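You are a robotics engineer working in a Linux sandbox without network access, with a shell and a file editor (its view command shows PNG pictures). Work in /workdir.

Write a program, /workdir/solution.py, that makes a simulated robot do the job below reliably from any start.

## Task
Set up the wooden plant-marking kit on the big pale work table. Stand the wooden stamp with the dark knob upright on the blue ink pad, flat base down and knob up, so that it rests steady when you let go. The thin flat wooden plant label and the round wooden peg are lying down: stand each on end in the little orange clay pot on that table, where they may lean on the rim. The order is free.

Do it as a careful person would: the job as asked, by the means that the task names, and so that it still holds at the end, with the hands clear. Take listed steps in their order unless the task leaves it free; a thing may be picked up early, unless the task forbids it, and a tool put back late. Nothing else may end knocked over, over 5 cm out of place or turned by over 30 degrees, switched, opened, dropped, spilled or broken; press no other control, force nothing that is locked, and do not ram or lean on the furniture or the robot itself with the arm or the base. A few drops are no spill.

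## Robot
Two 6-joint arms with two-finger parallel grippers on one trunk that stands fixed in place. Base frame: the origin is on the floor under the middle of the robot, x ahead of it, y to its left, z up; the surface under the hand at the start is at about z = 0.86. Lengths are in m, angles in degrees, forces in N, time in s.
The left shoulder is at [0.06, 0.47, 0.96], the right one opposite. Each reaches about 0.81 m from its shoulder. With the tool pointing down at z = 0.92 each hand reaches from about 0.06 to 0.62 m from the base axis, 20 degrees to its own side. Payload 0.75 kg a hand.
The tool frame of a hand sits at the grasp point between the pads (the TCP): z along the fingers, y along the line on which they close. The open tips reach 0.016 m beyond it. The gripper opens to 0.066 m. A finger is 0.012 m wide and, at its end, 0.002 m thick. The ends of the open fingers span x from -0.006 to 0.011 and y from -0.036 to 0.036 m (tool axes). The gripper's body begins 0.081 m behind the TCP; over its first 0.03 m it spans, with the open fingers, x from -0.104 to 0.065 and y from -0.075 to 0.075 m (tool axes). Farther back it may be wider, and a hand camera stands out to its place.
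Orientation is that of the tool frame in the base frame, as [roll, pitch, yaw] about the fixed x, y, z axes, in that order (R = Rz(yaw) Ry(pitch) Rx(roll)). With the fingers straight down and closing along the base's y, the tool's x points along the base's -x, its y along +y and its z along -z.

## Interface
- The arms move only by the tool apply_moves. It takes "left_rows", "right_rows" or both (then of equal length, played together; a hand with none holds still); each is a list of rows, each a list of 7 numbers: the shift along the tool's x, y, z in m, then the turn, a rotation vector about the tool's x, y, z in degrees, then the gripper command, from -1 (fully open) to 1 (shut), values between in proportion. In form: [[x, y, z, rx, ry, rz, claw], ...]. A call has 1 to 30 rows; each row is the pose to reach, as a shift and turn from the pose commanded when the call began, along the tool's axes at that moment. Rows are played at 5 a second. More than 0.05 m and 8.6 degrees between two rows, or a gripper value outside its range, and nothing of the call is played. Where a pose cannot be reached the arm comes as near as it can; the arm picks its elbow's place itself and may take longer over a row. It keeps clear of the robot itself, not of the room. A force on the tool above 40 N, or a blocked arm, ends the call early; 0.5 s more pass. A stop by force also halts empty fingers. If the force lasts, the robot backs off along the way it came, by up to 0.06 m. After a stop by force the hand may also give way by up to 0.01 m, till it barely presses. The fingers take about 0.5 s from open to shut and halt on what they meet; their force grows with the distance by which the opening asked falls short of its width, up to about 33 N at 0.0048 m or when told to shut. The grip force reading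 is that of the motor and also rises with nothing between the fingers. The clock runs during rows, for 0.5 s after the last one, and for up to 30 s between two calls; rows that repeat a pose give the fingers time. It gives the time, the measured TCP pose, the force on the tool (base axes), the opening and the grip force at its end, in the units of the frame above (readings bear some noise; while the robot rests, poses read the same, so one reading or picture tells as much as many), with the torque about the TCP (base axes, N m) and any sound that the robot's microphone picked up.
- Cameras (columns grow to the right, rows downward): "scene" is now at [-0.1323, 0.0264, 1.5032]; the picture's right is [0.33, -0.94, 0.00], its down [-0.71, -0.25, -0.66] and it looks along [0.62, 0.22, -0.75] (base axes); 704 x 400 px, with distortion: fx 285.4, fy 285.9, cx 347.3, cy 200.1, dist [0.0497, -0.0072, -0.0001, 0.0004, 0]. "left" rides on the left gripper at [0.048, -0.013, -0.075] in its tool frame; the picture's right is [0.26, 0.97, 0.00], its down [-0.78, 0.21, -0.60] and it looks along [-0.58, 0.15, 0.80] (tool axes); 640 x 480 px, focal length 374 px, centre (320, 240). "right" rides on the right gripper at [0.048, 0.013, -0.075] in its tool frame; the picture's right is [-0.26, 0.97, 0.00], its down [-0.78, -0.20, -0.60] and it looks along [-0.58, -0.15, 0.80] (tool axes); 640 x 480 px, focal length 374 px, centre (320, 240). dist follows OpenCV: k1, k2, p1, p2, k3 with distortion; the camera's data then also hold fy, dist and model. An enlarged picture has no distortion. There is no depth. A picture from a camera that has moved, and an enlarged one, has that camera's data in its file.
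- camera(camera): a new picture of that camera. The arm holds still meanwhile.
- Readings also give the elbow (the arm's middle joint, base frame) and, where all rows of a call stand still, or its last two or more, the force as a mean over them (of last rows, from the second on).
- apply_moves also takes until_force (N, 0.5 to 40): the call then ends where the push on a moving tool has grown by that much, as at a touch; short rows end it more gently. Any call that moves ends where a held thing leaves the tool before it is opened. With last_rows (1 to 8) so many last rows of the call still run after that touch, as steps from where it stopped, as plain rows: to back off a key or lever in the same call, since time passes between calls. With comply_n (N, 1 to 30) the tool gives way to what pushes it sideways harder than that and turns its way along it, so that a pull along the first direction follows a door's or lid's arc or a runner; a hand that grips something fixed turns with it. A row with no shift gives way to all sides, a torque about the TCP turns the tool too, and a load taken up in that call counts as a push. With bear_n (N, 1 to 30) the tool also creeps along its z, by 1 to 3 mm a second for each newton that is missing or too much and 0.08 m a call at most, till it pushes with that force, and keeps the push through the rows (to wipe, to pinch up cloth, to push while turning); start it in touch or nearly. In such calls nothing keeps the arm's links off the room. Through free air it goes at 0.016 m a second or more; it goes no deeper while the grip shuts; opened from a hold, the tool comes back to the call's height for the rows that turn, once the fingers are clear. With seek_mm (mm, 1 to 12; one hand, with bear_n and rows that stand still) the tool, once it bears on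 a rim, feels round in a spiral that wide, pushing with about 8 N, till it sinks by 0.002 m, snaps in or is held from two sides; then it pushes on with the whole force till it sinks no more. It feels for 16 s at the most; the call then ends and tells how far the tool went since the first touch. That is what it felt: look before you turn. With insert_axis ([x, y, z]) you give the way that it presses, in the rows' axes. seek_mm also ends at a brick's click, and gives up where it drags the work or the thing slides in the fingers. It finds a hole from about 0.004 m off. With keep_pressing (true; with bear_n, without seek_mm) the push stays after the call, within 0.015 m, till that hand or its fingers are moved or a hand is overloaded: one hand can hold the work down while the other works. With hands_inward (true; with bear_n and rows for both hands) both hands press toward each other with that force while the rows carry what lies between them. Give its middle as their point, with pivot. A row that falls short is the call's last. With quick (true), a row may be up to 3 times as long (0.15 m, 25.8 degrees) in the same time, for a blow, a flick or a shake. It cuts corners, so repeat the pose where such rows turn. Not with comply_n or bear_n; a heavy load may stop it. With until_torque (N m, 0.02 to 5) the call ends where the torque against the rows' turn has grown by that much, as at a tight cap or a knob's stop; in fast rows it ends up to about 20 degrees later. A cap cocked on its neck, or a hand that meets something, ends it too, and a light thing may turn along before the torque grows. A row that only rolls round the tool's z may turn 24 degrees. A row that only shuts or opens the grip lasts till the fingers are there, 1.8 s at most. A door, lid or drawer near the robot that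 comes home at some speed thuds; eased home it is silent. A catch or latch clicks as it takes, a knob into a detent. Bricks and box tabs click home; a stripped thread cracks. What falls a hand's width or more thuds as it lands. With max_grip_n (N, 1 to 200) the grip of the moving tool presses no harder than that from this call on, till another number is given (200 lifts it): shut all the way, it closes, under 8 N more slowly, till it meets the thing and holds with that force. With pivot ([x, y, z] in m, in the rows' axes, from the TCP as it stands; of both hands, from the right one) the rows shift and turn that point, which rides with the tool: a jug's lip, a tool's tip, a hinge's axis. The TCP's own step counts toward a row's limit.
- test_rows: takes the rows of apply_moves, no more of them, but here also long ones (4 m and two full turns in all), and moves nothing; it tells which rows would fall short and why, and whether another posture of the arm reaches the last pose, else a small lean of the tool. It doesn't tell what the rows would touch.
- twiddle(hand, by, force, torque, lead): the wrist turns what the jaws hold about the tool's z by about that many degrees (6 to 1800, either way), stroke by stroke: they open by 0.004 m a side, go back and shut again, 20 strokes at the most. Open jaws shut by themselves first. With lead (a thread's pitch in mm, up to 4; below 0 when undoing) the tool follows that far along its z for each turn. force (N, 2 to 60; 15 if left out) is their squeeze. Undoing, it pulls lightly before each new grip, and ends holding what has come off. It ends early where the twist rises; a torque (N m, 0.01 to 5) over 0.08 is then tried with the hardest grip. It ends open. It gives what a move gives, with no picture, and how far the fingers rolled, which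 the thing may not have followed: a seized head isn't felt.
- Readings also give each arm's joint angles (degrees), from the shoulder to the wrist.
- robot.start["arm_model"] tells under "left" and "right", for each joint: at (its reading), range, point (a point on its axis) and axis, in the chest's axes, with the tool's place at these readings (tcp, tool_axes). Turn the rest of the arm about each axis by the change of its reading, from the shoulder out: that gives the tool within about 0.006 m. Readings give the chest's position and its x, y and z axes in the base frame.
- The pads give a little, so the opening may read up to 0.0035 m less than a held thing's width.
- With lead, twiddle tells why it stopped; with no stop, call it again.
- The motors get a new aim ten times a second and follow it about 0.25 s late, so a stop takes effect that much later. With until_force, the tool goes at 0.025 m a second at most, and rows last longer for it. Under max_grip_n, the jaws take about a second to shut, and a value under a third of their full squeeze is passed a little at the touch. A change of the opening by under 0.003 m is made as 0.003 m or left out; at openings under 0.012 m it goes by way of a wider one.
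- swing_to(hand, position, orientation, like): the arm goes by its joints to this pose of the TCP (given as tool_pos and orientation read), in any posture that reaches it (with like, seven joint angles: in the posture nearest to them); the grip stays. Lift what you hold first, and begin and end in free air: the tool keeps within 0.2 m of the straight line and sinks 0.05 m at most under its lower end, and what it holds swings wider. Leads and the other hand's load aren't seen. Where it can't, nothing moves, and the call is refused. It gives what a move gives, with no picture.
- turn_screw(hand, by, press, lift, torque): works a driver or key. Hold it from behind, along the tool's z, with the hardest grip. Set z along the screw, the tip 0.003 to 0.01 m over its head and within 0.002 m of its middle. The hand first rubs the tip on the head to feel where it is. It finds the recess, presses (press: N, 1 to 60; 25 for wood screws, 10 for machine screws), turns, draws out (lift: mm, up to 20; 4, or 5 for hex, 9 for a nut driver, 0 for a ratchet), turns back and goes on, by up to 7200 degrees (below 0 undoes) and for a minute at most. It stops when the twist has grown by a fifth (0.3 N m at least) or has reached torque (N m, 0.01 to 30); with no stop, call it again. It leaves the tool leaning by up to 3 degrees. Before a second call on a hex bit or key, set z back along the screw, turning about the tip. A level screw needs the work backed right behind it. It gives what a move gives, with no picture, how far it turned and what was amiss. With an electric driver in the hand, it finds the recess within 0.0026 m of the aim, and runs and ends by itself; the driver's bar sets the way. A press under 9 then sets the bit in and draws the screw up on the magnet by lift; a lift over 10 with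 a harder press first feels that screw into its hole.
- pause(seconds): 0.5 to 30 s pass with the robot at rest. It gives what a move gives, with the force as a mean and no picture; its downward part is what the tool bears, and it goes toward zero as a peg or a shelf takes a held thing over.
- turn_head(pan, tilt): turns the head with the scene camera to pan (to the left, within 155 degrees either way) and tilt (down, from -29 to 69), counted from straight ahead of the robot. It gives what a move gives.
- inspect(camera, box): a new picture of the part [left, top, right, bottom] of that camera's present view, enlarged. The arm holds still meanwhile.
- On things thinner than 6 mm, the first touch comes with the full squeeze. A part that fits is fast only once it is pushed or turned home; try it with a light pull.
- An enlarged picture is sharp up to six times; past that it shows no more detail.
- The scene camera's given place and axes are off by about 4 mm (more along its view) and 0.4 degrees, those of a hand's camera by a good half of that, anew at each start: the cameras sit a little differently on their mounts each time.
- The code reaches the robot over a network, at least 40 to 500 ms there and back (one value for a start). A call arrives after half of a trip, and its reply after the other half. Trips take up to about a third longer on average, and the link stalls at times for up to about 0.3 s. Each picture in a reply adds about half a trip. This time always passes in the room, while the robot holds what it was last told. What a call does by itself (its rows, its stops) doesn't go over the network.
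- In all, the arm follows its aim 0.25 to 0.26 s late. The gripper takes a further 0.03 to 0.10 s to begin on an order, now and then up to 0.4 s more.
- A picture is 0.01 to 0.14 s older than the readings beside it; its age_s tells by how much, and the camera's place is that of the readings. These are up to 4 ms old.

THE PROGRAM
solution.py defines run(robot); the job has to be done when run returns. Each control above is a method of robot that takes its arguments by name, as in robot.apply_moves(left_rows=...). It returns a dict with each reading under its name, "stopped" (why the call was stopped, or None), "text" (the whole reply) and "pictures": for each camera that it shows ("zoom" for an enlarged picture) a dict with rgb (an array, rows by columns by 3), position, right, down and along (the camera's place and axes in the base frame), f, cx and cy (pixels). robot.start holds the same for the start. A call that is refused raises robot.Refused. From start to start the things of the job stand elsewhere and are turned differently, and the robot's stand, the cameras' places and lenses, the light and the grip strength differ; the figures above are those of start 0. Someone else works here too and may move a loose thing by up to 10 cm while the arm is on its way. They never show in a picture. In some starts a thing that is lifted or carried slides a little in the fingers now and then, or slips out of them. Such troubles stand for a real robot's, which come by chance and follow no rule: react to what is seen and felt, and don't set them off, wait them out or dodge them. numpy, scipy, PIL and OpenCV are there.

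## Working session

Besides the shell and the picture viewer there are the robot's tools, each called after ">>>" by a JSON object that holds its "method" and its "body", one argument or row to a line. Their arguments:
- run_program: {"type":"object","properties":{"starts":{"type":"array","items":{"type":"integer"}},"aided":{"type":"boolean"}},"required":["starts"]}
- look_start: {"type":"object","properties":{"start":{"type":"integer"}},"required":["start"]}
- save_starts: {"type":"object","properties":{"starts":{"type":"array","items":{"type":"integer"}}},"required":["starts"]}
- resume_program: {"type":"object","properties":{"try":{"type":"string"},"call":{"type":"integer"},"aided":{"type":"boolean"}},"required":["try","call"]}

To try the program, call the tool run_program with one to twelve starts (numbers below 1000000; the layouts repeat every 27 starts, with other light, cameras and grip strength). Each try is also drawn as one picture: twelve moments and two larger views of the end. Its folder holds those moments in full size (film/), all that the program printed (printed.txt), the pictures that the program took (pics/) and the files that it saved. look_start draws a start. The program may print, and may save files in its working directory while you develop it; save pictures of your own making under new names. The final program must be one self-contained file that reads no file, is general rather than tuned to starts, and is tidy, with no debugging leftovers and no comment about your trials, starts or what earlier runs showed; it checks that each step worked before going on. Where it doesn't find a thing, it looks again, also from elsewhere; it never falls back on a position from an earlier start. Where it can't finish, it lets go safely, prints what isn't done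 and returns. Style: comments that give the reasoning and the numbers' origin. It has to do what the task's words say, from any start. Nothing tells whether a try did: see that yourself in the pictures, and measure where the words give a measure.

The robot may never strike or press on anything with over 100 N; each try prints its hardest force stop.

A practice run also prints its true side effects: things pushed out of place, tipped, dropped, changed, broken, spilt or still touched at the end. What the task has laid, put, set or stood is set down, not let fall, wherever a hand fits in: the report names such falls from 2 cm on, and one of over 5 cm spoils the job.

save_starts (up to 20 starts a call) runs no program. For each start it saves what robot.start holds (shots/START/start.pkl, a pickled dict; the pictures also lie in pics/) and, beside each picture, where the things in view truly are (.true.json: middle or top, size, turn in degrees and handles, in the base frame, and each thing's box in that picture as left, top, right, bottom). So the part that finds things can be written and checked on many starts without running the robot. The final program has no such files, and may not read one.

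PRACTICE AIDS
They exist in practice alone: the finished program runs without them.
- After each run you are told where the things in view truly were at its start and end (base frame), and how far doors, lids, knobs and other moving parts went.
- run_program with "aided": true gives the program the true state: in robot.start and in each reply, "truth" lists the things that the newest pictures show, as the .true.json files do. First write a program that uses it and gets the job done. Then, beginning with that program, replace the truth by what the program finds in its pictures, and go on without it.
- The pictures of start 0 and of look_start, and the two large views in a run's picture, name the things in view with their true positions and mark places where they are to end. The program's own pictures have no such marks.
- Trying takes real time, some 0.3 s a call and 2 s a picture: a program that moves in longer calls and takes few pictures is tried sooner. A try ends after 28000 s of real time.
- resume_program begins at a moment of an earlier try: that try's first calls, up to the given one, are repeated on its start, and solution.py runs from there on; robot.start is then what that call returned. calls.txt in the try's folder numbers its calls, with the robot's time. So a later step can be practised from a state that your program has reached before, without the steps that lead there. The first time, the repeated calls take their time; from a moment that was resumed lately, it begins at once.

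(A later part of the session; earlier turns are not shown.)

```bash
cd /workdir && cat src/b_arm.py src/c_plan.py
```

```text
# --------------------------------------------------------------------------------- one arm

# Link lengths from robot.start["arm_model"]; the six moving joints from the shoulder out.
ELBOW_AHEAD, UPPER_ARM, FOREARM, HAND = 0.06, 0.3, 0.3, 0.2
# Joint ranges in use: inside the true ones by what calibration may add, and off the straight
# elbow and the straight wrist, where a small step of the tool swings the joints wide.
JOINT_LOW = np.array([-60, -70, 26, -160, 20, -162])
JOINT_HIGH = np.array([170, 66, 145, 160, 119, 162])
OPEN = 0.066
TIP = np.array([0.0025, 0, 0.016])  # middle of the fingertips' edge in the tool frame
TIP_HALF_WIDTH = 0.005

# Balls (x, y, z, radius; mm, tool frame) that cover the hand as the head camera shows it.
FINGER_BALLS = np.array([(2.5, 1, 10, 6), (1, 3, -3, 11), (7, 6, -20, 11), (-7, 6, -20, 11),
                         (13, 9, -40, 13), (-13, 9, -40, 13), (11, 12, -62, 16),
                         (-11, 12, -62, 16)]) / 1000
BODY_BALLS = np.array([(4, y, -89, 27) for y in (-55, -20, 20, 55)]  # rail
                      + [(53, -11, -83, 18), (53, 11, -83, 18)]  # camera, on either hand
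                      + [(-12, 0, -118, 36), (-58, 0, -117, 30), (-88, 0, -117, 35)]  # motor, mount
                      + [(0, 0, -160, 38), (0, 0, -200, 42)]) / 1000  # wrist
FOREARM_BALLS = np.array([(0, 0, z, 0.04) for z in np.linspace(0, 0.25, 6)])


def link_frames(sign, joints):
    """Poses of the forearm and of the tool; sign is -1 for the left arm, 1 for the right."""
    q = np.moveaxis(joints, -1, 0)
    forearm = (shift(0.06, -0.47 * sign, 0.96) @ turn(Z, sign * q[0]) @ turn(Y, q[1])
               @ shift(ELBOW_AHEAD, 0, UPPER_ARM) @ turn(Y, q[2]))
    tool = (forearm @ turn(Z, sign * q[3]) @ shift(z=FOREARM) @ turn(Y, q[4])
            @ turn(Z, sign * q[5]) @ shift(z=HAND))
    return forearm, tool


def solve_joints(sign, pose):
    """Elbow-up joints for tool poses. Out of reach, the elbow comes out straight."""
    x, y, z = np.moveaxis(place(pose) - HAND * pose[..., :3, Z] - [0.06, -0.47 * sign, 0.96], -1, 0)
    heading, out = np.degrees(np.arctan2(y, x)), np.hypot(x, y)
    span, upper = np.hypot(out, z), np.hypot(ELBOW_AHEAD, UPPER_ARM)

    def corner(beside, opposite):
        cosine = (beside ** 2 + span ** 2 - opposite ** 2) / (2 * beside * span)
        return np.degrees(np.arccos(np.clip(cosine, -1, 1)))

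    slope = np.degrees(np.arctan2(out, z))
    shoulder = slope - corner(upper, FOREARM) - np.degrees(np.arctan2(ELBOW_AHEAD, UPPER_ARM))
    forearm = slope + corner(FOREARM, upper)
    m = turn(Y, -forearm) @ turn(Z, -heading) @ pose
    return np.stack([sign * heading, shoulder, forearm - shoulder,
                     sign * np.degrees(np.arctan2(m[..., 1, 2], m[..., 0, 2])),
                     np.degrees(np.arccos(np.clip(m[..., 2, 2], -1, 1))),
                     sign * np.degrees(np.arctan2(m[..., 2, 1], -m[..., 2, 0]))], -1)


class Arm:
    """An arm that knows how wrong its readings are and how far its soft joints trail."""

    def __init__(self, robot, side):
        self.robot, self.side = robot, side
        self.sign = -1 if side == "left" else 1
        # The error is told as six joint offsets and a shift of the shoulder, with their
        # covariance: the hand is off by up to 7 degrees, mostly in the wrist's two rolls...
        self.error = np.zeros(9)
        self.doubt = np.diag(np.array([0.7, 1.1, 1.0, 3.3, 1.7, 2.7, 0.007, 0.007, 0.007]) ** 2)
        # ...yet in a usual working posture by only some millimetres at the fingertips...
        tips = self.sensitivity(np.array([40.0, 15, 65, 0, 100, 0]))[3:]
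        self.learn(tips, np.zeros(3), np.eye(3) * 0.004 ** 2)
        # ...to which the head camera's own error adds (4 mm and 0.4 degrees at 0.8 m).
        self.doubt[6:, 6:] += np.diag([0.008, 0.007, 0.003]) ** 2
        # How far each joint's command has to lead it, going down (row 0) and up (row 1).
        # These are a little under what joint friction takes; every free move refines them.
        self.lead = np.array([[-0.1, -1.1, -0.7, -0.2, -0.3, -0.3], [0.1, 0.5, 0.3, 0.2, 0.3, 0.3]])
        self.rising = np.zeros(6, int)
        self.claw = -1.0
        self.held = None  # the thing in the fingers, in the tool frame
        self.rested = None  # that thing as it lay or stood before it was lifted
        self.note(robot.start)
        self.aim = self.read_pose
        self.mount = np.linalg.inv(self.read_pose) @ camera_pose(robot.start["pictures"][side])

    def note(self, reply):
        self.read_pose = shift(*reply[f"{self.side}_tool_pos"])
        self.read_pose[:3, :3] = Rotation.from_euler(
            "xyz", reply[f"{self.side}_orientation"], degrees=True).as_matrix()
        self.opening = reply[f"{self.side}_opening"]
        self.upthrust = reply[f"{self.side}_wrist_force"][Z]

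    # Where the arm truly is.

    @property
    def joints(self):
        return solve_joints(self.sign, self.read_pose) + self.error[:6]

    @property
    def pose(self):
        return self.pose_at(self.joints)

    def pose_at(self, joints):
        return shift(*self.error[6:]) @ link_frames(self.sign, joints)[1]

    def joints_for(self, pose):
        return solve_joints(self.sign, shift(*-self.error[6:]) @ pose)

    def sensitivity(self, joints):
        """The tool's twist about the TCP for a unit of each of the nine errors."""
        small = 0.01
        pose, nudged = self.pose_at(joints), self.pose_at(joints + small * np.eye(6))
        spin = Rotation.from_matrix(nudged[:, :3, :3] @ pose[:3, :3].T).as_rotvec()
        return np.c_[np.c_[spin, place(nudged) - place(pose)].T / small, np.eye(6)[:, 3:]]

    def learn(self, rows, surprise, noise):
        """Kalman step: rows @ error was measured that much beyond what was believed."""
        gain = self.doubt @ rows.T @ np.linalg.inv(rows @ self.doubt @ rows.T + noise)
        self.error = self.error + gain @ surprise
        self.doubt = self.doubt - gain @ rows @ self.doubt

    def balls(self, joints, opening, held=None):
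        """Centres and radii of the balls round the arm: first the body's, then the fingers',
        then those of a held thing."""
        finger = FINGER_BALLS + [0, opening / 2, 0, 0]
        hand = [BODY_BALLS, finger, finger * [1, -1, 1, 1]] + ([cover(held)] if held else [])
        hand = np.vstack(hand)
        forearm, tool = link_frames(self.sign, joints)
        centres = [carry(forearm, FOREARM_BALLS[:, :3]), carry(tool, hand[:, :3])]
        return np.concatenate(centres, -2) + self.error[6:], np.r_[FOREARM_BALLS[:, 3], hand[:, 3]]

    # Moving.

    def play(self, aims, **options):
        """Command a chain of tool poses, cut into rows and calls that the robot accepts."""
        chain = [self.aim]
        for aim in aims:
            offset, rotation = step_between(chain[-1], aim)
            count = int(max(norm(offset) / 0.045, norm(rotation) / 8)) + 1
            chain += [blend(chain[-1], aim, (k + 1) / count) for k in range(count)]
        for first in range(1, len(chain), 22):  # 22 rows stay under half a turn
            rows = [[*map(float, np.r_[step_between(self.aim, aim)]), self.claw]
                    for aim in chain[first:first + 22]]
            reply = self.robot.apply_moves(**{f"{self.side}_rows": rows}, **options)
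            self.aim = chain[first:first + 22][-1]
            self.note(reply)
            offset, rotation = step_between(self.aim, self.read_pose)
            # Friction alone leaves a stretched arm up to 45 mm behind its aim.
            short = any("out of reach" in name for name in reply) or norm(offset) > 0.07
            if reply["stopped"] or short or norm(rotation) > 12:
                self.halt(reply)
                raise Setback(f"the {self.side} arm was stopped ({reply['stopped'] or 'short'})")

    def halt(self, reply):
        """Aim at where the tool is, so that rows count from a known pose again."""
        self.aim = self.read_pose
        if not reply["stopped"]:  # a stop by force has done that already
            self.note(self.robot.swing_to(hand=self.side, position=reply[f"{self.side}_tool_pos"],
                                          orientation=reply[f"{self.side}_orientation"]))

    def follow(self, path, free=True):
        """Go through a path of true joints, leading each joint by its friction."""
        began, reached, aims = self.joints, self.joints, []
        for joints in path:
            moving = np.abs(joints - reached) > 0.08  # less is lost in the readings' rounding
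            self.rising = np.where(moving, joints > reached, self.rising)
            reached = np.where(moving, joints, reached)
            command = joints - self.error[:6] + self.lead[self.rising, range(6)]
            aims.append(link_frames(self.sign, command)[1])
        # The error drifts with posture: by about this much over a swing of 60 degrees.
        drift = np.array([0.1, 0.1, 0.1, 0.25, 0.25, 0.25, 0.0015, 0.0015, 0.0015])
        self.doubt = self.doubt + np.diag(drift ** 2) * np.abs(path[-1] - began).max() / 60
        self.play(aims)
        if free:
            self.lead[self.rising, range(6)] += np.clip(path[-1] - self.joints, -1, 1)
            self.lead = np.clip(self.lead, -4, 4)

    def line(self, pose, pace=0.012, free=True):
        """A straight move at so many metres a row."""
        here = self.pose
        offset, rotation = step_between(here, pose)
        count = int(max(norm(offset) / pace, norm(rotation) / 4)) + 1
        poses = [blend(here, pose, (k + 1) / count) for k in range(count)]
        self.follow(self.joints_for(np.array(poses)), free)

    def settle(self, pose, within=0.0015):
        """A straight move, repeated while the soft joints leave the tool short of the pose."""
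        for _ in range(4):
            offset, rotation = step_between(self.pose, pose)
            if norm(offset) < within and norm(rotation) < 1:
                break
            self.line(pose)

    def above(self, pose, height):
        """The pose from which the shoulder alone lowers the tool by that height into this one."""
        joints = self.joints_for(pose)
        joints[1] += height / self.sensitivity(joints)[5, 1]
        return self.pose_at(joints)

    def lower(self, pose, beyond):
        """Feel down to the pose, or that far beyond it, and tell whether the hand was stopped.

        The shoulder is level with the work, so it alone moves the hand nearly straight down, and
        no joint has to turn back through its friction. Friction also drowns light forces, so
        touch is told from the hand staying behind: 4 mm is under 10 N, and is taken off again.
        """
        step, behind = 0.003, 0
        command = solve_joints(self.sign, self.aim)
        command[1] = max(command[1], solve_joints(self.sign, self.read_pose)[1])
        self.rising[1] = True
        height = place(self.pose)[Z] - place(pose)[Z]
        while height > step / 2 - beyond:
            command[1] -= step / self.sensitivity(self.joints)[5, 1]
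            self.play([link_frames(self.sign, command)[1]])
            sunk = height - (place(self.pose)[Z] - place(pose)[Z])
            height -= sunk
            behind = 0 if sunk > 0.7 * step else behind + step - sunk
            # Friction makes the hand hang back by up to 7 mm too, but seldom stops it dead,
            # and reads under 15 N.
            sure = sunk < 0.0004 and (height < 0.004 or self.upthrust > 15)
            if behind > (0.004 if sure else 0.011):
                self.play([shift(z=behind) @ self.aim])
                return True
        return False

    def grip(self, opening):
        self.claw = float(np.clip(1 - 2 * opening / OPEN, -1, 1))
        self.play([self.aim] * 3)


def cover(thing):
    """Balls (x, y, z, radius) that cover a stick or the stamp."""
    if thing.kind == "stamp":
        balls = [(x, 0, 0.013, 0.015) for x in (-0.015, 0, 0.015)]
        balls += [(0, 0, 0.036, 0.008), (0, 0, KNOB + 0.002, 0.015)]
    elif thing.kind == "label":
        balls = [(0, y, z, 0.004) for y in (-0.006, 0.006) for z in np.linspace(0.003, 0.117, 10)]
    else:
        balls = [(0, 0, z, 0.007) for z in np.linspace(0.006, 0.094, 9)]
    balls = np.array(balls)
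    return np.c_[carry(thing.pose, balls[:, :3]), balls[:, 3]]


# -------------------------------------------------------------------------------- planning

BODY_COUNT = len(FOREARM_BALLS) + len(BODY_BALLS)
HOVER = 0.045  # over a grasp, and back from a thing that was let go
LAST = 0.01  # the last bit over a goal, which is gone straight down by feel
STAMP_IN, STICK_IN = 0.03, 0.075  # the way before it, for a stick from 25 mm over the rim
APPROACH = {"stamp": OPEN, "peg": 0.04, "label": 0.044}  # leaves 13 mm or more on each side
RELEASE = {"stamp": 0.046, "peg": 0.03, "label": 0.034}
# The robot's own plate and the turrets that its arms stand on.
ROBOT_SOLIDS = [Solid(shift(), (-0.3, -0.65, 0.7), (0.17, 0.65, 0.84))] + [
    Solid(shift(0.06, y), (-0.075, -0.075, 0.8), (0.075, 0.075, 1.02), True) for y in (-0.47, 0.47)]

SIDES = np.arange(0, 360, 30)  # round the pot, where a stick may lean

# Where a thing is to go: its base, the solids round that, the head camera's place,
# and a cost for each of the SIDES.
Site = namedtuple("Site", "base solids eye side_costs")
# A plan that is not direct only puts the thing down somewhere handier.
Plan = namedtuple("Plan", "cost arm grasp direct goal_costs")
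TOO_TIGHT = 20  # a pose that costs more would push something aside
DETOUR = 8  # only one direct plan in a hundred costs more


def gaps(solids, centres, radii):
    """Each ball's distance from the nearest solid."""
    return np.min([solid.distance(centres) for solid in solids], 0) - radii


def clearance(arm, joints, solids, opening, held=None, at_work=False):
    """The arm's least distance from the solids and the table, which fingers at work may touch."""
    centres, radii = arm.balls(joints, opening, held)
    over_table = centres[..., Z] - radii - TABLE
    if at_work:
        over_table = over_table[..., :BODY_COUNT]
    return np.minimum(gaps(solids + ROBOT_SOLIDS, centres, radii).min(-1), over_table.min(-1))


def crowding(gap):
    """A cost that starts at a gap of 25 mm and is steep under the hand's 5 mm of doubt."""
    return 3 * ramp(gap, 0.025, 0) ** 2 + 400 * np.maximum(0.005 - gap, 0)


def strain(joints):
    """A cost for joints near the ends of their ranges, and infinite beyond."""
    room = np.minimum(joints - JOINT_LOW, JOINT_HIGH - joints)
    cost = (ramp(room, np.array([10, 10, 20, 40, 20, 25]), 0) ** 2).sum(-1)
    # With the wrist bent right back, the mount on a rolled hand would meet the forearm.
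    folded = (joints[..., 4] > 100) & (np.abs(joints[..., 5]) > 120)
    return np.where((room.min(-1) < 0) | folded, np.inf, cost)


def in_view(eye, points, centres, radii):
    """Which points can be seen from the eye past the balls, for each of many postures."""
    rays = points - eye[..., None, :]
    far = norm(rays)[..., None]
    balls = centres - eye[..., None, :]
    along = rays / far @ np.swapaxes(balls, -1, -2)
    beside = (balls ** 2).sum(-1)[..., None, :] - along ** 2
    return ~((beside < radii ** 2) & (along > 0) & (along < far)).any(-1)


def rate(arm, stations, solids, base_cost, watch=None):
    """Cost of passing straight through stations, each a pair of tool poses and an opening.
    watch is an eye and points that the arm should not hide from it at the first station."""
    joints = np.array([arm.joints_for(poses) for poses, _ in stations])
    cost = base_cost + strain(joints).max(0)
    cost[np.abs(np.diff(joints, axis=0)).max((0, -1), initial=0) > 45] = np.inf  # wrist flips
    # The room is tried only for the likeliest 6000, as it takes most of the time.
    worth = cost < min(np.sort(cost, None)[:6000].max() + 1e-9, 1e3)
    gap = np.min([clearance(arm, q[worth], solids, opening, at_work=True)
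                  for q, (_, opening) in zip(joints, stations)], 0, initial=1)
    cost[worth] += crowding(gap)
    if watch:
        cost[worth] += 3 * (~in_view(*watch, *arm.balls(joints[0][worth], stations[0][1]))).mean(-1) ** 2
    cost[~worth] = np.inf
    return cost


def grasps(thing):
    """Tool poses that take the thing, and what speaks against each."""
    if thing.kind == "stamp" and thing.standing:
        heading, tilt = grid(np.arange(0, 360, 7.5), np.arange(0, 71, 10))
        poses = shift(*thing.at(KNOB)) @ pointing(heading, tilt) @ shift(-TIP[X], 0, -0.003)
        return poses, 0.3 * (tilt / 70) ** 2
    # What lies is taken from above, with the fingertips on the table and slanted toward its
    # foot: the more they slant, the less the hand has to tilt to stand it up.
    # Where there is no other way, a stick is taken askew and the closing fingers swing it round.
    slants = [-10, 0, 10, 20, 28, 35, 42]
    if thing.kind in STICKS:
        slant, roll, skew = grid(slants, [0, 180], [0, -20, 20, -40, 40])
    else:  # the stamp has only one end to be taken by, so may have to be taken against the slant
        slant, roll, skew = grid([-42, -30, -20] + slants, [0, 180], [0])
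    poses, costs = [], []
    for way, doubt in ((thing, 0), (thing.reversed(), 1.2))[:1 if thing.kind == "stamp" else 2]:
        # Near the top end, yet behind the peg's ball, which would swivel between the fingers.
        height = {"stamp": KNOB + 0.001, "label": 0.105, "peg": 0.089 if doubt else 0.076}
        point = way.at(height[thing.kind])
        over = min(point[Z] - TABLE, {"stamp": 0.0138, "label": 0.002, "peg": 0.007}[thing.kind])
        beyond = (over - TIP_HALF_WIDTH * np.abs(np.sin(np.radians(slant)))) / np.cos(np.radians(slant))
        # pointing() has the tool's x backward, so half a turn brings the camera to the foot.
        poses.append(shift(*point) @ pointing(bearing(-way.pose[:3, Z]) + skew, slant)
                     @ turn(Z, 180 - roll) @ shift(z=beyond) @ shift(*-TIP))
        costs.append(doubt + 0.6 * ramp(np.abs(slant), 15, 42) ** 2 + roll / 180 + np.abs(skew) / 8)
    return np.concatenate(poses), np.concatenate(costs)


def in_hand(thing, grasp):
    """The thing in the tool frame once the fingers have lined it up and centred it, held end up."""
    if thing.kind in STICKS:
        tips = place(grasp @ shift(*TIP))
        skew = (bearing(grasp[:3, Y]) - bearing(thing.pose[:3, Z])) % 180 - 90
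        thing = thing.moved(shift(*tips) @ turn(Z, skew) @ shift(*-tips))
        if norm(thing.at(0) - tips) < norm(thing.at(HEIGHT[thing.kind]) - tips):
            thing = thing.reversed()
    held = thing.moved(np.linalg.inv(grasp))
    return held.moved(shift(y=-held.at(HEIGHT[thing.kind] * 0.8)[Y]))


def lead_in(tool, end, base, share=1):
    """That share of the way back from a tool pose which puts the thing at its end pose. The stamp
    comes in along the fingers, which gets it under a crank handle. A stick comes down through the
    middle of the pot's mouth, for a foot that caught on the rim or wall would tip the pot."""
    if base.kind == "pad":
        return tool @ shift(z=-share * STAMP_IN)
    x, y, _ = np.moveaxis(base.at(0) - place(end), -1, 0)
    return shift(share * x, share * y, share * STICK_IN) @ tool


def goals(kind, site):
    """Poses in which the thing may be let go on or in its base, and what speaks against each."""
    base = site.base
    if kind == "stamp":
        # The middle of the felt is best; off it only to keep clear of something overhead.
        spin, x, y = grid(np.arange(0, 360, 7.5), [-0.01, 0, 0.01], np.linspace(-0.012, 0.012, 5))
        poses = base.pose @ shift(x, y, HEIGHT["pad"]) @ turn(Z, spin)
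        sole = carry(shift(x, y) @ turn(Z, spin), SHAPES["stamp"][0].points)
        spare = (SHAPES["pad"][1].points.max(0) - np.abs(sole))[..., :2].min((1, 2))
        cost = 60 * np.hypot(x, y) + 1.5 * ramp(spare, 0.008, 0) + 800 * np.maximum(-spare, 0)
    else:
        # A lean sends the stick to a chosen side of the rim and leaves the other free. At the rim
        # it is 21 mm out; at the least lean its foot is then as far from the wall as from the other.
        side, lean, spin = grid(SIDES, [11, 16, 21], np.arange(0, 360, 15))
        foot = 0.021 - (HEIGHT["pot"] - POT_FLOOR) * np.tan(np.radians(lean))
        poses = (base.pose @ turn(Z, side) @ shift(foot, 0, POT_FLOOR + 0.002) @ turn(Y, lean)
                 @ turn(Z, spin))
        cost = 0.8 * ramp(lean, lean.min(), lean.max()) ** 2 + np.interp(side, SIDES, site.side_costs)
        if kind == "label":  # it topples over its flat side, whichever way it leans
            cost += 3 * ramp(np.abs(np.cos(np.radians(spin))), 0.85, 0.3)
    balls = cover(Thing(kind, np.eye(4)))
    shares = np.linspace(0, 1, 4) if kind in STICKS else [0]
    way = [poses] + [lead_in(shift(z=LAST) @ poses, poses, base, share) for share in shares]
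    gap = gaps(site.solids, carry(np.array(way), balls[:, :3]), balls[:, 3]).min((0, -1))
    return poses, cost + crowding(gap)


def rate_goals(arm, kind, tools, ends, site, base_cost):
    """Cost of bringing the tool to these poses, letting go and drawing back. Just before,
    the head camera should see the base, and over the pot the stick as well."""
    marks = SHAPES[site.base.kind][1].points
    if kind in STICKS:
        marks = np.r_[marks[20::4], [(0, 0, z) for z in (0.02, 0.1, 0.13, 0.16)]]
    over = shift(z=LAST) @ tools
    stations = [(lead_in(over, ends, site.base), WIDTH[kind]),
                (lead_in(over, ends, site.base, 1 / 3), WIDTH[kind]),
                (tools, RELEASE[kind]), (tools @ shift(z=-HOVER), RELEASE[kind])]
    return rate(arm, stations, site.solids + site.base.solids(), base_cost,
                (site.eye, carry(site.base.pose, marks)))


def plan_transfer(arm, thing, site, tries=0):
    """The best grasp for this arm, given that it must also set the thing on or in its base."""
    kind = thing.kind
    poses, cost = grasps(thing)
    cost = rate(arm, [(shift(z=HOVER) @ poses, APPROACH[kind]), (poses, APPROACH[kind])],
                site.solids + site.base.solids(), cost)
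    likely = np.argsort(cost)[:max(np.isfinite(cost).sum(), 1)]
    poses, cost = poses[likely], cost[likely]
    holds = [in_hand(thing, pose) for pose in poses]
    for k, (pose, held) in enumerate(zip(poses, holds)):  # swung round, it must not hit anything
        balls = cover(held.moved(pose))
        cost[k] -= 200 * min(gaps(site.solids + site.base.solids(), balls[:, :3], balls[:, 3]).min(), 0)
    ends, end_cost = goals(kind, site)
    tools = ends @ np.linalg.inv([held.pose for held in holds])[:, None]
    swing = np.abs(arm.joints_for(tools) - arm.joints_for(poses)[:, None]).max(-1)
    whole = rate_goals(arm, kind, tools, ends, site, cost[:, None] + end_cost + swing / 200)
    options = np.array([cost, whole.min(1)])
    options[options > TOO_TIGHT] = np.inf
    # With each try a detour gets dearer and chance has more say, so that no mistake repeats itself.
    options[0] += DETOUR + 4 * tries
    options += min(tries, 3) * np.random.default_rng(tries).random(len(cost))
    direct, best = np.unravel_index(options.argmin(), options.shape)
    return Plan(options.min(), arm, poses[best], bool(direct), whole.min(0))


def sides_taken(plans):
    """What it costs the label, by these plans for it, if the peg leans to each of the SIDES."""
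    own = np.min([plan.goal_costs.reshape(len(SIDES), -1).min(1) for plan in plans], 0)
    cost = (np.minimum(own, 50) + 6 * ramp(angle_between(SIDES[:, None], SIDES), 170, 0) ** 2).min(1)
    return cost - cost.min()


def plan_goal(arm, site):
    """The best tool pose for letting go of the held thing, as it now sits in the fingers."""
    ends, cost = goals(arm.held.kind, site)
    tools = ends @ np.linalg.inv(arm.held.pose)
    swing = np.abs(arm.joints_for(tools) - arm.joints).max(-1)
    cost = rate_goals(arm, arm.held.kind, tools, ends, site, cost + swing / 100)
    return cost.min(), tools[cost.argmin()]


def joint_line(arm, a, b):
    """Joints from a to b in steps of one row: 3 cm or 5 degrees of the tool at most."""
    poses = arm.pose_at(np.linspace(a, b, 9))
    turns = Rotation.from_matrix(np.swapaxes(poses[:-1, :3, :3], 1, 2) @ poses[1:, :3, :3])
    rows = 8 * max(norm(np.diff(place(poses), axis=0)).max() / 0.03,
                   np.degrees(turns.magnitude()).max() / 5, np.abs(b - a).max() / 80)
    return np.linspace(a, b, int(rows) + 2)[1:]


def plan_route(arm, goal, solids):
    """A joint path to the goal that keeps clear of everything: the shortest chain through
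    random postures, whose links are tested only as they come up."""
    start, rng = arm.joints, np.random.default_rng(0)

    def gap(joints):
        return clearance(arm, joints, solids, max(arm.opening, 0.02), arm.held)

    # Postures between the two ends, some scattered and some just raised or drawn back.
    between = start + (goal - start) * np.clip(rng.uniform(-0.2, 1.2, (500, 1)), 0, 1)
    between += rng.normal(size=(500, 6)) * [6, 6, 6, 20, 15, 20] * (rng.random((500, 1)) > 0.5)
    nodes = arm.joints_for(shift(*rng.uniform([-0.1, -0.04, 0], [0.02, 0.04, 0.14], (500, 3)).T)
                           @ arm.pose_at(between))
    nodes = nodes[np.isfinite(strain(nodes))]
    start_gap, goal_gap = gap(np.array([start, goal]))
    for margin in (0.025, 0.012, 0.004):
        stops = np.vstack([start, goal, nodes[gap(nodes) > margin][:100]])
        length = norm((stops[:, None] - stops) * [1, 1, 1, 0.4, 0.5, 0.3]) + 3
        for _ in range(250):
            total, before = dijkstra(length, indices=0, return_predecessors=True)
            if np.isinf(total[1]):
                break
            path, b = [], 1
            while b:
                a = before[b]
                fine = np.linspace(stops[a], stops[b], 30)
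                tips = place(arm.pose_at(fine))
                # An end may itself be tight; the margin then grows with the distance from it.
                need = np.min([np.full(30, margin),
                               start_gap - 0.002 + norm(tips - place(arm.pose_at(start))) / 5,
                               goal_gap - 0.002 + norm(tips - place(arm.pose_at(goal))) / 5], 0)
                if (gap(fine) < need).any():
                    length[a, b] = length[b, a] = np.inf
                    break
                path, b = [joint_line(arm, stops[a], stops[b])] + path, a
            else:
                return np.vstack(path)
    raise Setback(f"the {arm.side} arm finds no clear way")
```

```bash
cd /workdir && cat src/d_see.py
```

```text
# ---------------------------------------------------------------------------------- seeing

# The stretch of table that the arms can reach, as (x, y) corners, and a map's cell on it.
AREA_LOW, AREA_HIGH, CELL = np.array([0.17, -0.62]), np.array([0.80, 0.68]), 0.002
AREA_X, AREA_Y = np.meshgrid(*(np.arange(a, b, CELL) for a, b in zip(AREA_LOW, AREA_HIGH)),
                             indexing="ij")
FOUND = 0.45  # least contrast of a thing against its surroundings; a clear view gives 0.7 to 1

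Match = namedtuple("Match", "contrast seen offset")


def area_points(height):
    return np.stack([AREA_X, AREA_Y, np.full_like(AREA_X, TABLE + height)], -1)


def disc(radius):
    return cv2.getStructuringElement(cv2.MORPH_ELLIPSE, (2 * int(radius) + 1,) * 2)


def fill_hull(mask, pixels, value=1):
    hull = cv2.convexHull(np.clip(pixels, -3000, 3000).astype(np.float32))
    cv2.fillConvexPoly(mask, np.round(hull * 8).astype(np.int32), value, shift=3)


def is_in(stick, pot):
    """Whether the stick's lower end is inside the pot."""
    low = min(stick.at(0), stick.at(HEIGHT[stick.kind]), key=lambda end: end[Z])
    return norm((low - pot.at(0))[:2]) < POT_MOUTH_RADIUS and low[Z] < TABLE + HEIGHT["pot"]


def lying(kind, point, heading):
    """A stick flat on the table with its middle over the point."""
    half_thickness = {"peg": 0.007, "label": 0.002}[kind]
    return Thing(kind, shift(*point[:2], TABLE + half_thickness) @ turn(Z, heading) @ turn(Y, 90)
                 @ shift(z=-HEIGHT[kind] / 2))


def merit(find):
    """Ranks pairs of a thing and its match: clear and wholly in view is best."""
    thing, match = find
    fallen = thing.kind == "stamp" and not thing.standing  # unlikely, and it fits many outlines
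    return match.contrast * np.sqrt(match.seen) - 0.08 * fallen


class Picture:
    """A picture with its camera, sorted into the colours of the kit."""

    def __init__(self, shot, correction=np.eye(4)):
        self.camera = correction @ camera_pose(shot)
        self.focal = np.array([shot["f"], shot.get("fy", shot["f"])])
        self.centre = np.array([shot["cx"], shot["cy"]]) - 0.5
        self.bend = (0, 0) if shot.get("dist") is None else shot["dist"][:2]
        self.size = np.array(shot["rgb"].shape[1::-1])
        self.sort_colours(shot["rgb"])

    def sort_colours(self, rgb):
        """Colours are log ratios to green, less those of the table top: that takes out the
        light, the camera's cast and the shadows. Each ramp runs from about the table's value
        to the thing's own, so that its outline lies near one half."""
        red, light, blue = np.moveaxis(np.log(cv2.GaussianBlur(np.float32(rgb), (0, 0), 1) + 4), -1, 0)
        red, blue = red - light, blue - light
        pixels = self.project(area_points(0)[:-50:2, ::2])
        u, v = np.int32(pixels[self.shows(pixels)]).T
        if len(u) < 100:
            u, v = grid(np.arange(0, self.size[0], 8), np.arange(0, self.size[1], 8))
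        table = np.abs(light[v, u] - np.percentile(light[v, u], 80)) < 0.3
        unclipped = table & (rgb[v, u, 0] <= max(248, np.percentile(rgb[v, u, 0][table], 5)))
        red = red - np.median(red[v, u][unclipped])
        blue = blue - np.median(blue[v, u][table])
        self.light = light = light - np.median(light[v, u][table])
        self.colours = {
            "blue": ramp(blue, 0.05, 0.55),
            "clay": ramp(red, 0.1, 0.42) * ramp(blue, 0.12, 0.02),
            "wood": ramp(red - blue, 0.06, 0.28) * ramp(red, 0.42, 0.28) * ramp(light, -1.3, -0.9),
            "varnish": ramp(red - blue, 0.06, 0.18) * ramp(red, 0.42, 0.28) * ramp(light, -1.3, -0.9),
            "pale": ramp(blue, -0.02, -0.09) * ramp(red, 0.32, 0.18),
            "knob": (ramp(light, -0.35, -0.75) * ramp(red, 0.0, 0.1) * ramp(red, 0.55, 0.4)
                     * ramp(blue, -0.22, -0.12) * ramp(blue, 0.35, 0.2)),
            "green": ramp(red, -0.15, -0.33) * ramp(blue, 0.4, 0.25) * ramp(light, -0.3, -0.6),
            "red": ramp(red, 0.2, 0.45) * ramp(blue, -0.05, 0.08),
            "table": ramp(np.abs(light), 0.5, 0.3),
        }
        # The arms are dark grey and reach in from the picture's edge; what they hide is unknown.
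        grey = (np.abs(red + 0.08) < 0.15) & (blue < 0.4) & ((light < -1) | (blue > 0.12) & (light < -0.3))
        blobs = number_blobs(cv2.dilate(cv2.morphologyEx(np.uint8(grey), cv2.MORPH_OPEN, disc(3)), disc(4)))[0]
        at_edge = np.r_[blobs[0], blobs[-1], blobs[:, 0], blobs[:, -1]]
        self.free = np.uint8(~np.isin(blobs, at_edge[at_edge > 0]))
        self.free[[0, -1]] = self.free[:, [0, -1]] = 0

    def project(self, points):
        local = (points - place(self.camera)) @ self.camera[:3, :3]
        flat = local[..., :2] / np.maximum(local[..., 2:], 0.01)
        square = np.minimum((flat ** 2).sum(-1, keepdims=True), 3)
        bent = flat * (1 + self.bend[0] * square + self.bend[1] * square ** 2)
        return np.where(local[..., 2:] > 0.01, bent * self.focal + self.centre, -1e4)

    def shows(self, pixels):
        return ((pixels > 0) & (pixels < self.size - 1)).all(-1)

    def depth(self, point):
        return (point - place(self.camera)) @ self.camera[:3, Z]

    def scale(self, point):
        """Pixels to a metre at that point."""
        return self.focal[0] / max(self.depth(point), 0.03)

    def along_ray(self, point, height):
        """The point at that height over the table which is seen at the same pixel."""
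        eye = place(self.camera)
        return eye + (point - eye) * (TABLE + height - eye[Z]) / (point[Z] - eye[Z])

    def rates(self, points, pivot):
        """How the pixels of points move with each part of a twist about the pivot."""
        small = 1e-5
        moved = carry(np.array([twisted(small * unit, pivot) for unit in np.eye(6)]), points)
        return np.moveaxis(self.project(moved) - self.project(points), 0, -1) / small

    def visible(self, thing, others):
        """The pixels in which this thing would not be hidden by an arm or by the others."""
        hidden = np.zeros_like(self.free)
        for other in others:
            holds_it = other.kind == "pot" and thing.kind in GOAL and is_in(thing, other)
            nearer = norm(other.middle - place(self.camera)) < norm(thing.middle - place(self.camera))
            nearer |= other.kind in STICKS and other.standing  # too close to the other to tell
            if other.kind == thing.kind or not (holds_it or nearer) or self.depth(other.middle) < 0.05:
                continue
            if other.kind == "pad" and thing.kind != "pot":
                continue  # too flat to hide anything, and the stamp may stand on it
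            mask = np.zeros_like(hidden)
            for part in other.parts():
                fill_hull(mask, self.project(part.points))
            if holds_it:
                mouth = lathed("", (POT_MOUTH_RADIUS, HEIGHT["pot"])).points
                fill_hull(mask, self.project(carry(other.pose, mouth)), 0)
            hidden |= mask
        return np.float32(self.free & ~cv2.dilate(hidden, disc(2)))

    def match(self, thing, visible, reach=0):
        """How much more the thing's outline holds of its colours than a ring round it does,
        at the best offset within so many pixels, and what share of it is in view there."""
        parts = sorted(thing.parts(), key=lambda part: norm(part.points.mean(0) - place(self.camera)))[::-1]
        outlines = [self.project(part.points) for part in parts]
        ring = int(np.clip(0.005 * self.scale(thing.middle), 3, 12))
        corners = np.clip(np.vstack(outlines), -200, self.size + 200)
        low = np.floor(corners.min(0)) - ring - 1
        size = np.int32(np.ceil(corners.max(0)) + ring + 2 - low)
        if (low + size < 0).any() or (low > self.size).any():
            return Match(0, 0, np.zeros(2))
        colours = sorted({part.colour for part in parts} - {None})
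        stencil = np.zeros(size[::-1], np.uint8)
        for part, outline in zip(parts, outlines):
            fill_hull(stencil, outline - low, 1 + (colours + [None]).index(part.colour))

        def window(image):
            return cv2.getRectSubPix(image, tuple(size + 2 * reach), tuple(low + (size - 1) / 2))

        def total(image, mask):
            if reach:
                return cv2.matchTemplate(image, np.float32(mask), cv2.TM_CCORR)
            return image[mask].sum().reshape(1, 1)

        def mean(image, mask):  # the 8 pixels keep a mere sliver from counting
            return total(image * free, mask) / (total(free, mask) + 8)

        free, maps = window(visible), [window(self.colours[colour]) for colour in colours]
        body = stencil > 0
        # A colour counts as far as its part is in view; the stamp's knob double, because its
        # varnished base may gleam like the table.
        patches = [stencil == k + 1 for k in range(len(colours))]
        weights = [(1 + (colour == "knob")) * ramp(total(free, patch) / (patch.sum() + 1), 0, 0.3) + 1e-3
                   for colour, patch in zip(colours, patches)]
        inside = np.average(list(map(mean, maps, patches)), 0, weights)
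        around = mean(np.max(maps, 0), (cv2.dilate(np.uint8(body), disc(ring)) > 0) & ~body)
        seen = np.maximum(total(free, body), 0) / max(body.sum(), 1)
        contrast = (inside - around) * ramp(seen, 0.05, 0.3)
        v, u = np.unravel_index(contrast.argmax(), contrast.shape)
        return Match(contrast[v, u], seen[reach, reach], np.array([u, v]) - reach)

    def edges(self, thing, visible, reach):
        """Points on the thing's outline, their outward normals in the picture, and how far
        along those the outline is really found."""
        # The sticker matters only where it faces the camera, and has no outline of its own.
        facing = (place(self.camera) - thing.middle) @ thing.pose[:3, Y] < -0.02
        parts = [part for part in thing.parts() if part.colour or facing]
        pixels = [self.project(part.points) for part in parts]
        hulls = [cv2.convexHull(np.float32(p), returnPoints=False)[:, 0] for p in pixels]
        sides = [np.roll(p[hull], -1, 0) - p[hull] for p, hull in zip(pixels, hulls)]
        outward = [side[:, ::-1] * [1, -1] / (norm(side)[:, None] + 1e-9) for side in sides]
        points, normals = [], []
        for k, part in enumerate(parts):
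            run = np.r_[0, np.cumsum(norm(sides[k]))]
            stops = np.arange(2, min(run[-1], 3000), 4)
            corners = part.points[np.r_[hulls[k], hulls[k][0]]]
            found = np.column_stack([np.interp(stops, run, c) for c in corners.T])
            keep = self.shows(self.project(found)) & bool(part.colour)
            for j in set(range(len(parts))) - {k}:  # where parts overlap there is no outline
                beyond = ((self.project(found)[:, None] - pixels[j][hulls[j]]) * outward[j]).sum(-1)
                keep &= beyond.max(1, initial=-1) > 1
            points.append(found[keep])
            normals.append(outward[k][np.searchsorted(run, stops) - 1][keep])
        points, normals = np.vstack(points), np.vstack(normals)
        steps = np.arange(-reach, reach + 0.1, 0.5)
        probes = (self.project(points)[:, None] + steps[:, None] * normals[:, None]).T[::-1]
        colour = np.max([map_coordinates(self.colours[c], probes, order=1)
                         for c in {part.colour for part in parts} - {None}], 0)
        # The outline is where the best unbroken stretch of the thing's colour ends.
        sums = np.cumsum(colour - 0.5, 0)
        end = (sums - np.minimum.accumulate(sums)).argmax(0)
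        good = (end > 0) & (end < len(steps) - 1) & map_coordinates(visible, probes, order=0).all(0)
        return points[good], normals[good], steps[end[good]] + 0.25

    def align(self, things, plays, others, pivot, doubt, twist, reach):
        """The twist of the things about the pivot that lays their outlines on the picture.

        doubt is its covariance beforehand; plays tell how far each thing may be off by itself.
        Returns the twist, and the information and the pull that the picture gives for it.
        """
        masks = [self.visible(thing, others) for thing in things]
        information, pull = np.zeros((6, 6)), np.zeros(6)
        for reach in np.geomspace(max(reach, 4), 4, 6):
            # The wider passes still count a little, in case a narrower one loses an edge.
            information, pull = information / 5, pull / 5
            for thing, play, mask in zip(things, plays, masks):
                thing = thing.moved(twisted(twist, pivot))
                points, normals, miss = self.edges(thing, mask, round(reach))
                rows = np.einsum("ni,nij->nj", normals, self.rates(points, pivot))
                # Neighbouring points err together, so each counts as good to 2.5 pixels only.
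                weight = 1 / (1 + (3 * miss / reach) ** 2) / 2.5 ** 2
                # Blur makes an outline grow or shrink; that and the play are solved out.
                slack = np.c_[np.ones(len(miss)), normals * play * self.scale(thing.middle)]
                both = np.c_[slack, rows, miss + rows @ twist]
                sums = both.T @ (both * weight[:, None])
                sums = sums[3:, 3:] - sums[3:, :3] @ np.linalg.solve(sums[:3, :3] + np.eye(3), sums[:3, 3:])
                information, pull = information + sums[:6, :6], pull + sums[:6, 6]
            twist = doubt @ np.linalg.solve(np.eye(6) + information @ doubt, pull)
        return twist, information, pull

    def slide(self, stick, visible):
        """How far a lying stick has to be moved along itself to end where its colour ends.
        Its outline tells that badly when one end is hidden."""
        length = HEIGHT[stick.kind]
        across, along = np.meshgrid(np.linspace(-0.008, 0.008, 7), np.arange(-0.1, length + 0.1, 0.001))
        probes = self.project(carry(stick.pose, np.stack([0 * along, across, along], -1))).T[::-1]
        in_view = map_coordinates(visible, probes, order=0).all(0)
        # In a hand's shadow the peg's ball turns as red as the clay.
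        names = ("wood", "clay") if stick.kind == "peg" else ("pale",)
        colour = sum(map_coordinates(self.colours[name], probes, order=1) for name in names).clip(0, 1)
        along, colour = along[:, 0], np.sort(colour, 0)[-2]
        inside = in_view & (along > 0) & (along < length)
        if inside.sum() < 20:
            return 0.0
        # A hand's shadow has up to half of the stick's colour; the peg's neck leaves a gap.
        strong = colour > max(0.7 * np.percentile(colour[inside], 75), 0.35)
        runs = number_blobs(binary_closing(in_view & strong, np.ones(12)))[0]
        if np.count_nonzero(runs[inside]) < 20:
            return 0.0
        longest = 1 + np.bincount(runs[inside])[1:].argmax()
        first, last = np.flatnonzero(runs == longest)[[0, -1]]
        most, least = along[first], along[last] - length
        ends = [most] * bool(in_view[first - 3]) + [least] * bool(in_view[last + 3])
        if least - most > 0.012 or (len(ends) == 2 and most - least > 0.012):
            return 0.0  # that stretch is not the stick's length, so it tells nothing
        slide = np.mean(ends) if ends else np.clip(0, least, most)
        here, there = (self.match(stick.moved(shift(*stick.pose[:3, Z] * by)), visible).contrast
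                       for by in (0, slide))
        return slide if there > here - 0.01 else 0.0

    def refine(self, thing, others, reach, doubt=None, pivot=None):
        """The thing where this picture shows it within reach, and how well it matches there.
        Unless a covariance tells otherwise, it may only have slid and turned on the table."""
        on_table = doubt is None
        if on_table:
            doubt, pivot = np.diag([0, 0, 0.15, 0.02, 0.02, 0]) ** 2, thing.middle
        visible, scale = self.visible(thing, others), self.scale(thing.middle)
        match = self.match(thing, visible, int(min(reach * scale, 100)))
        if match.contrast < FOUND / 2:
            return thing, match
        rows = self.rates(thing.middle[None], pivot)[0]
        twist = doubt @ rows.T @ np.linalg.solve(rows @ doubt @ rows.T + np.eye(2), match.offset)
        if on_table and thing.kind in STICKS:
            twist[3:] += thing.pose[:3, Z] * self.slide(thing.moved(twisted(twist, pivot)), visible)
        twist = self.align([thing], [0], others, pivot, doubt, twist, 0.007 * scale)[0]
        thing = thing.moved(twisted(twist, pivot))
        return thing, self.match(thing, visible)

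    def best(self, guesses, others):
        """The guess that matches best, and its match."""
        visible = self.visible(guesses[0], others)
        return max(((guess, self.match(guess, visible)) for guess in guesses),
                   key=lambda pair: pair[1].contrast)

    def from_above(self, colour, height):
        """A colour as a map of the table, true to scale for what is at that height."""
        pixels = np.float32(self.project(area_points(height)))
        return cv2.remap(self.colours[colour] * self.free, pixels, None, cv2.INTER_LINEAR)

    def spots(self, colour, height, length, width, limits):
        """Up to three places with x within the limits, as point and heading, where a patch of
        this colour and size stands out. With no width the patch is a disc."""
        view = self.from_above(colour, height)
        # The floor is as yellow as the wood; whatever is much wider than the patch is dropped.
        view = cv2.morphologyEx(view, cv2.MORPH_TOPHAT, disc((width or length) / CELL + 4))
        x, y = np.meshgrid(*[np.arange(-36, 37) * CELL] * 2, indexing="ij")
        headings = np.arange(0, 180, 7.5) if width else [0]
        answers = []
        for heading in headings:
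            c, s = np.cos(np.radians(heading)), np.sin(np.radians(heading))
            out = np.maximum(np.abs(c * x + s * y) - length / 2, np.abs(c * y - s * x) - width / 2)
            out = out if width else np.hypot(x, y) - length / 2
            body, ring = out < 0, (out > 0.002) & (out < 0.009)
            answers.append(cv2.filter2D(view, -1, body / body.sum() - ring / ring.sum()))
        answer = np.max(answers, 0) * (AREA_X > limits[0]) * (AREA_X < limits[1])
        for _ in range(3):
            i, j = np.unravel_index(answer.argmax(), answer.shape)
            if answer[i, j] < 0.15:
                return
            yield area_points(height)[i, j], headings[np.argmax([a[i, j] for a in answers])]
            answer[np.hypot(AREA_X - AREA_X[i, j], AREA_Y - AREA_Y[i, j]) < length / 2] = 0

    def search(self, kind, others, limits):
        """The places on the table where this kind of thing shows, each with its match."""
        colour, height, length, width = {
            "pad": ("blue", 0.013, 0.085, 0.056), "pot": ("clay", 0.068, 0.074, 0),
            "stamp": ("knob", 0.062, 0.028, 0), "peg": ("wood", 0.007, 0.1, 0.014),
            "label": ("pale", 0.003, 0.12, 0.018)}[kind]
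        for point, heading in self.spots(colour, height, length, width, limits):
            if kind == "stamp":
                guesses = [self.best([self.onto_pad(guess, others) for guess in way], others)[0]
                           for way in self.stamp_guesses(point)]
            elif kind in STICKS:  # they are alike in colour, so both are tried on each spot
                guesses = [lying(stick, point, heading) for stick in STICKS]
            else:
                guesses = [Thing(kind, shift(*point[:2], TABLE) @ turn(Z, heading))]
            thing, match = max((self.refine(guess, others, 0.008) for guess in guesses), key=merit)
            # Any wooden edge looks somewhat like a stick, so a stick has to be clearer.
            least = 0.6 if kind in STICKS else FOUND
            if thing.kind == kind and match.contrast > least and thing.middle[X] > limits[0]:
                raised = self.onto_pad(thing, others)
                yield (thing if raised is thing else self.refine(raised, others, 0.002)[0]), match

    def search_pot(self, kind, pot, others):
        """The best match for a stick that stands in the pot, upright or against the rim."""
        out, where, side = grid([0.004, 0.013], np.arange(0, 360, 60), np.arange(0, 360, 12))
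        foot = out * np.exp(1j * np.radians(where))
        to_rim = 0.025 * np.exp(1j * np.radians(side)) - foot
        lean = np.degrees(np.arctan2(np.abs(to_rim), HEIGHT["pot"] - POT_FLOOR))
        feet = pot.pose @ shift(foot.real, foot.imag, POT_FLOOR)
        poses = np.concatenate([feet @ turn(Z, np.angle(to_rim, deg=True)) @ turn(Y, lean), feet[::30]])
        thing, _ = self.best([Thing(kind, pose) for pose in poses], others)
        rough = self.best([Thing(kind, thing.pose @ turn(Z, spin)) for spin in range(0, 180, 20)]
                          + [thing.reversed()], others)
        doubt = np.diag([0.05, 0.05, 0.05, 0.003, 0.003, 0.001]) ** 2
        return max(rough, self.refine(rough[0], others, 0.002, doubt, thing.at(0)), key=merit)

    def right_way_round(self, stick, others):
        """The stick with its top end, the peg's ball or the label's writing, told from its foot."""
        ways = [stick, stick.reversed()]
        if stick.kind == "peg":
            # The neck behind the ball leaves a notch in each side of the outline.
            image = self.colours["wood"]
            y, z = grid([-0.0062, -0.0055, 0.0055, 0.0062], np.linspace(0.0838, 0.0868, 5))
        else:
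            image = np.minimum(self.light - np.median(self.light), -0.25)  # dark ink
            y, z = grid(np.linspace(-0.005, 0.005, 8), np.linspace(0.065, 0.105, 40))
        marks = [self.project(carry(way.pose, np.c_[0 * y, y, z])) for way in ways]
        return ways[np.argmin([map_coordinates(image, m.T[::-1], order=1).mean() for m in marks])]

    def stamp_guesses(self, knob):
        """For each way that the stamp may stand or lie, its poses with the knob seen there."""
        spins = turn(Z, np.arange(0, 360, 15))
        # Fallen, it rests on the knob and on a long or a short side of its base.
        for height, way in ((0.06, np.eye(4)), (0.0138, turn(Y, 86) @ turn(Z, 90)),
                            (0.0138, turn(Y, 86) @ turn(Z, -90)), (0.0138, turn(Y, 106))):
            poses = shift(*self.along_ray(knob, height)) @ spins @ way @ shift(z=-0.06)
            yield [Thing("stamp", pose) for pose in poses]

    def onto_pad(self, thing, others):
        """One view gives no height; but what would be inside the pad must be on top of it."""
        if thing.kind not in GOAL or thing.lowest > TABLE + HEIGHT["pad"] / 2:
            return thing
        spots = cover(thing)[:, :3] * [1, 1, 0] + [0, 0, TABLE + 0.005]
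        if any((pad.solids()[0].distance(spots) < 0).mean() > 0.3 for pad in others if pad.kind == "pad"):
            raised = self.along_ray(thing.middle, thing.middle[Z] - TABLE + HEIGHT["pad"])
            return thing.moved(shift(*raised - thing.middle))
        return thing
```

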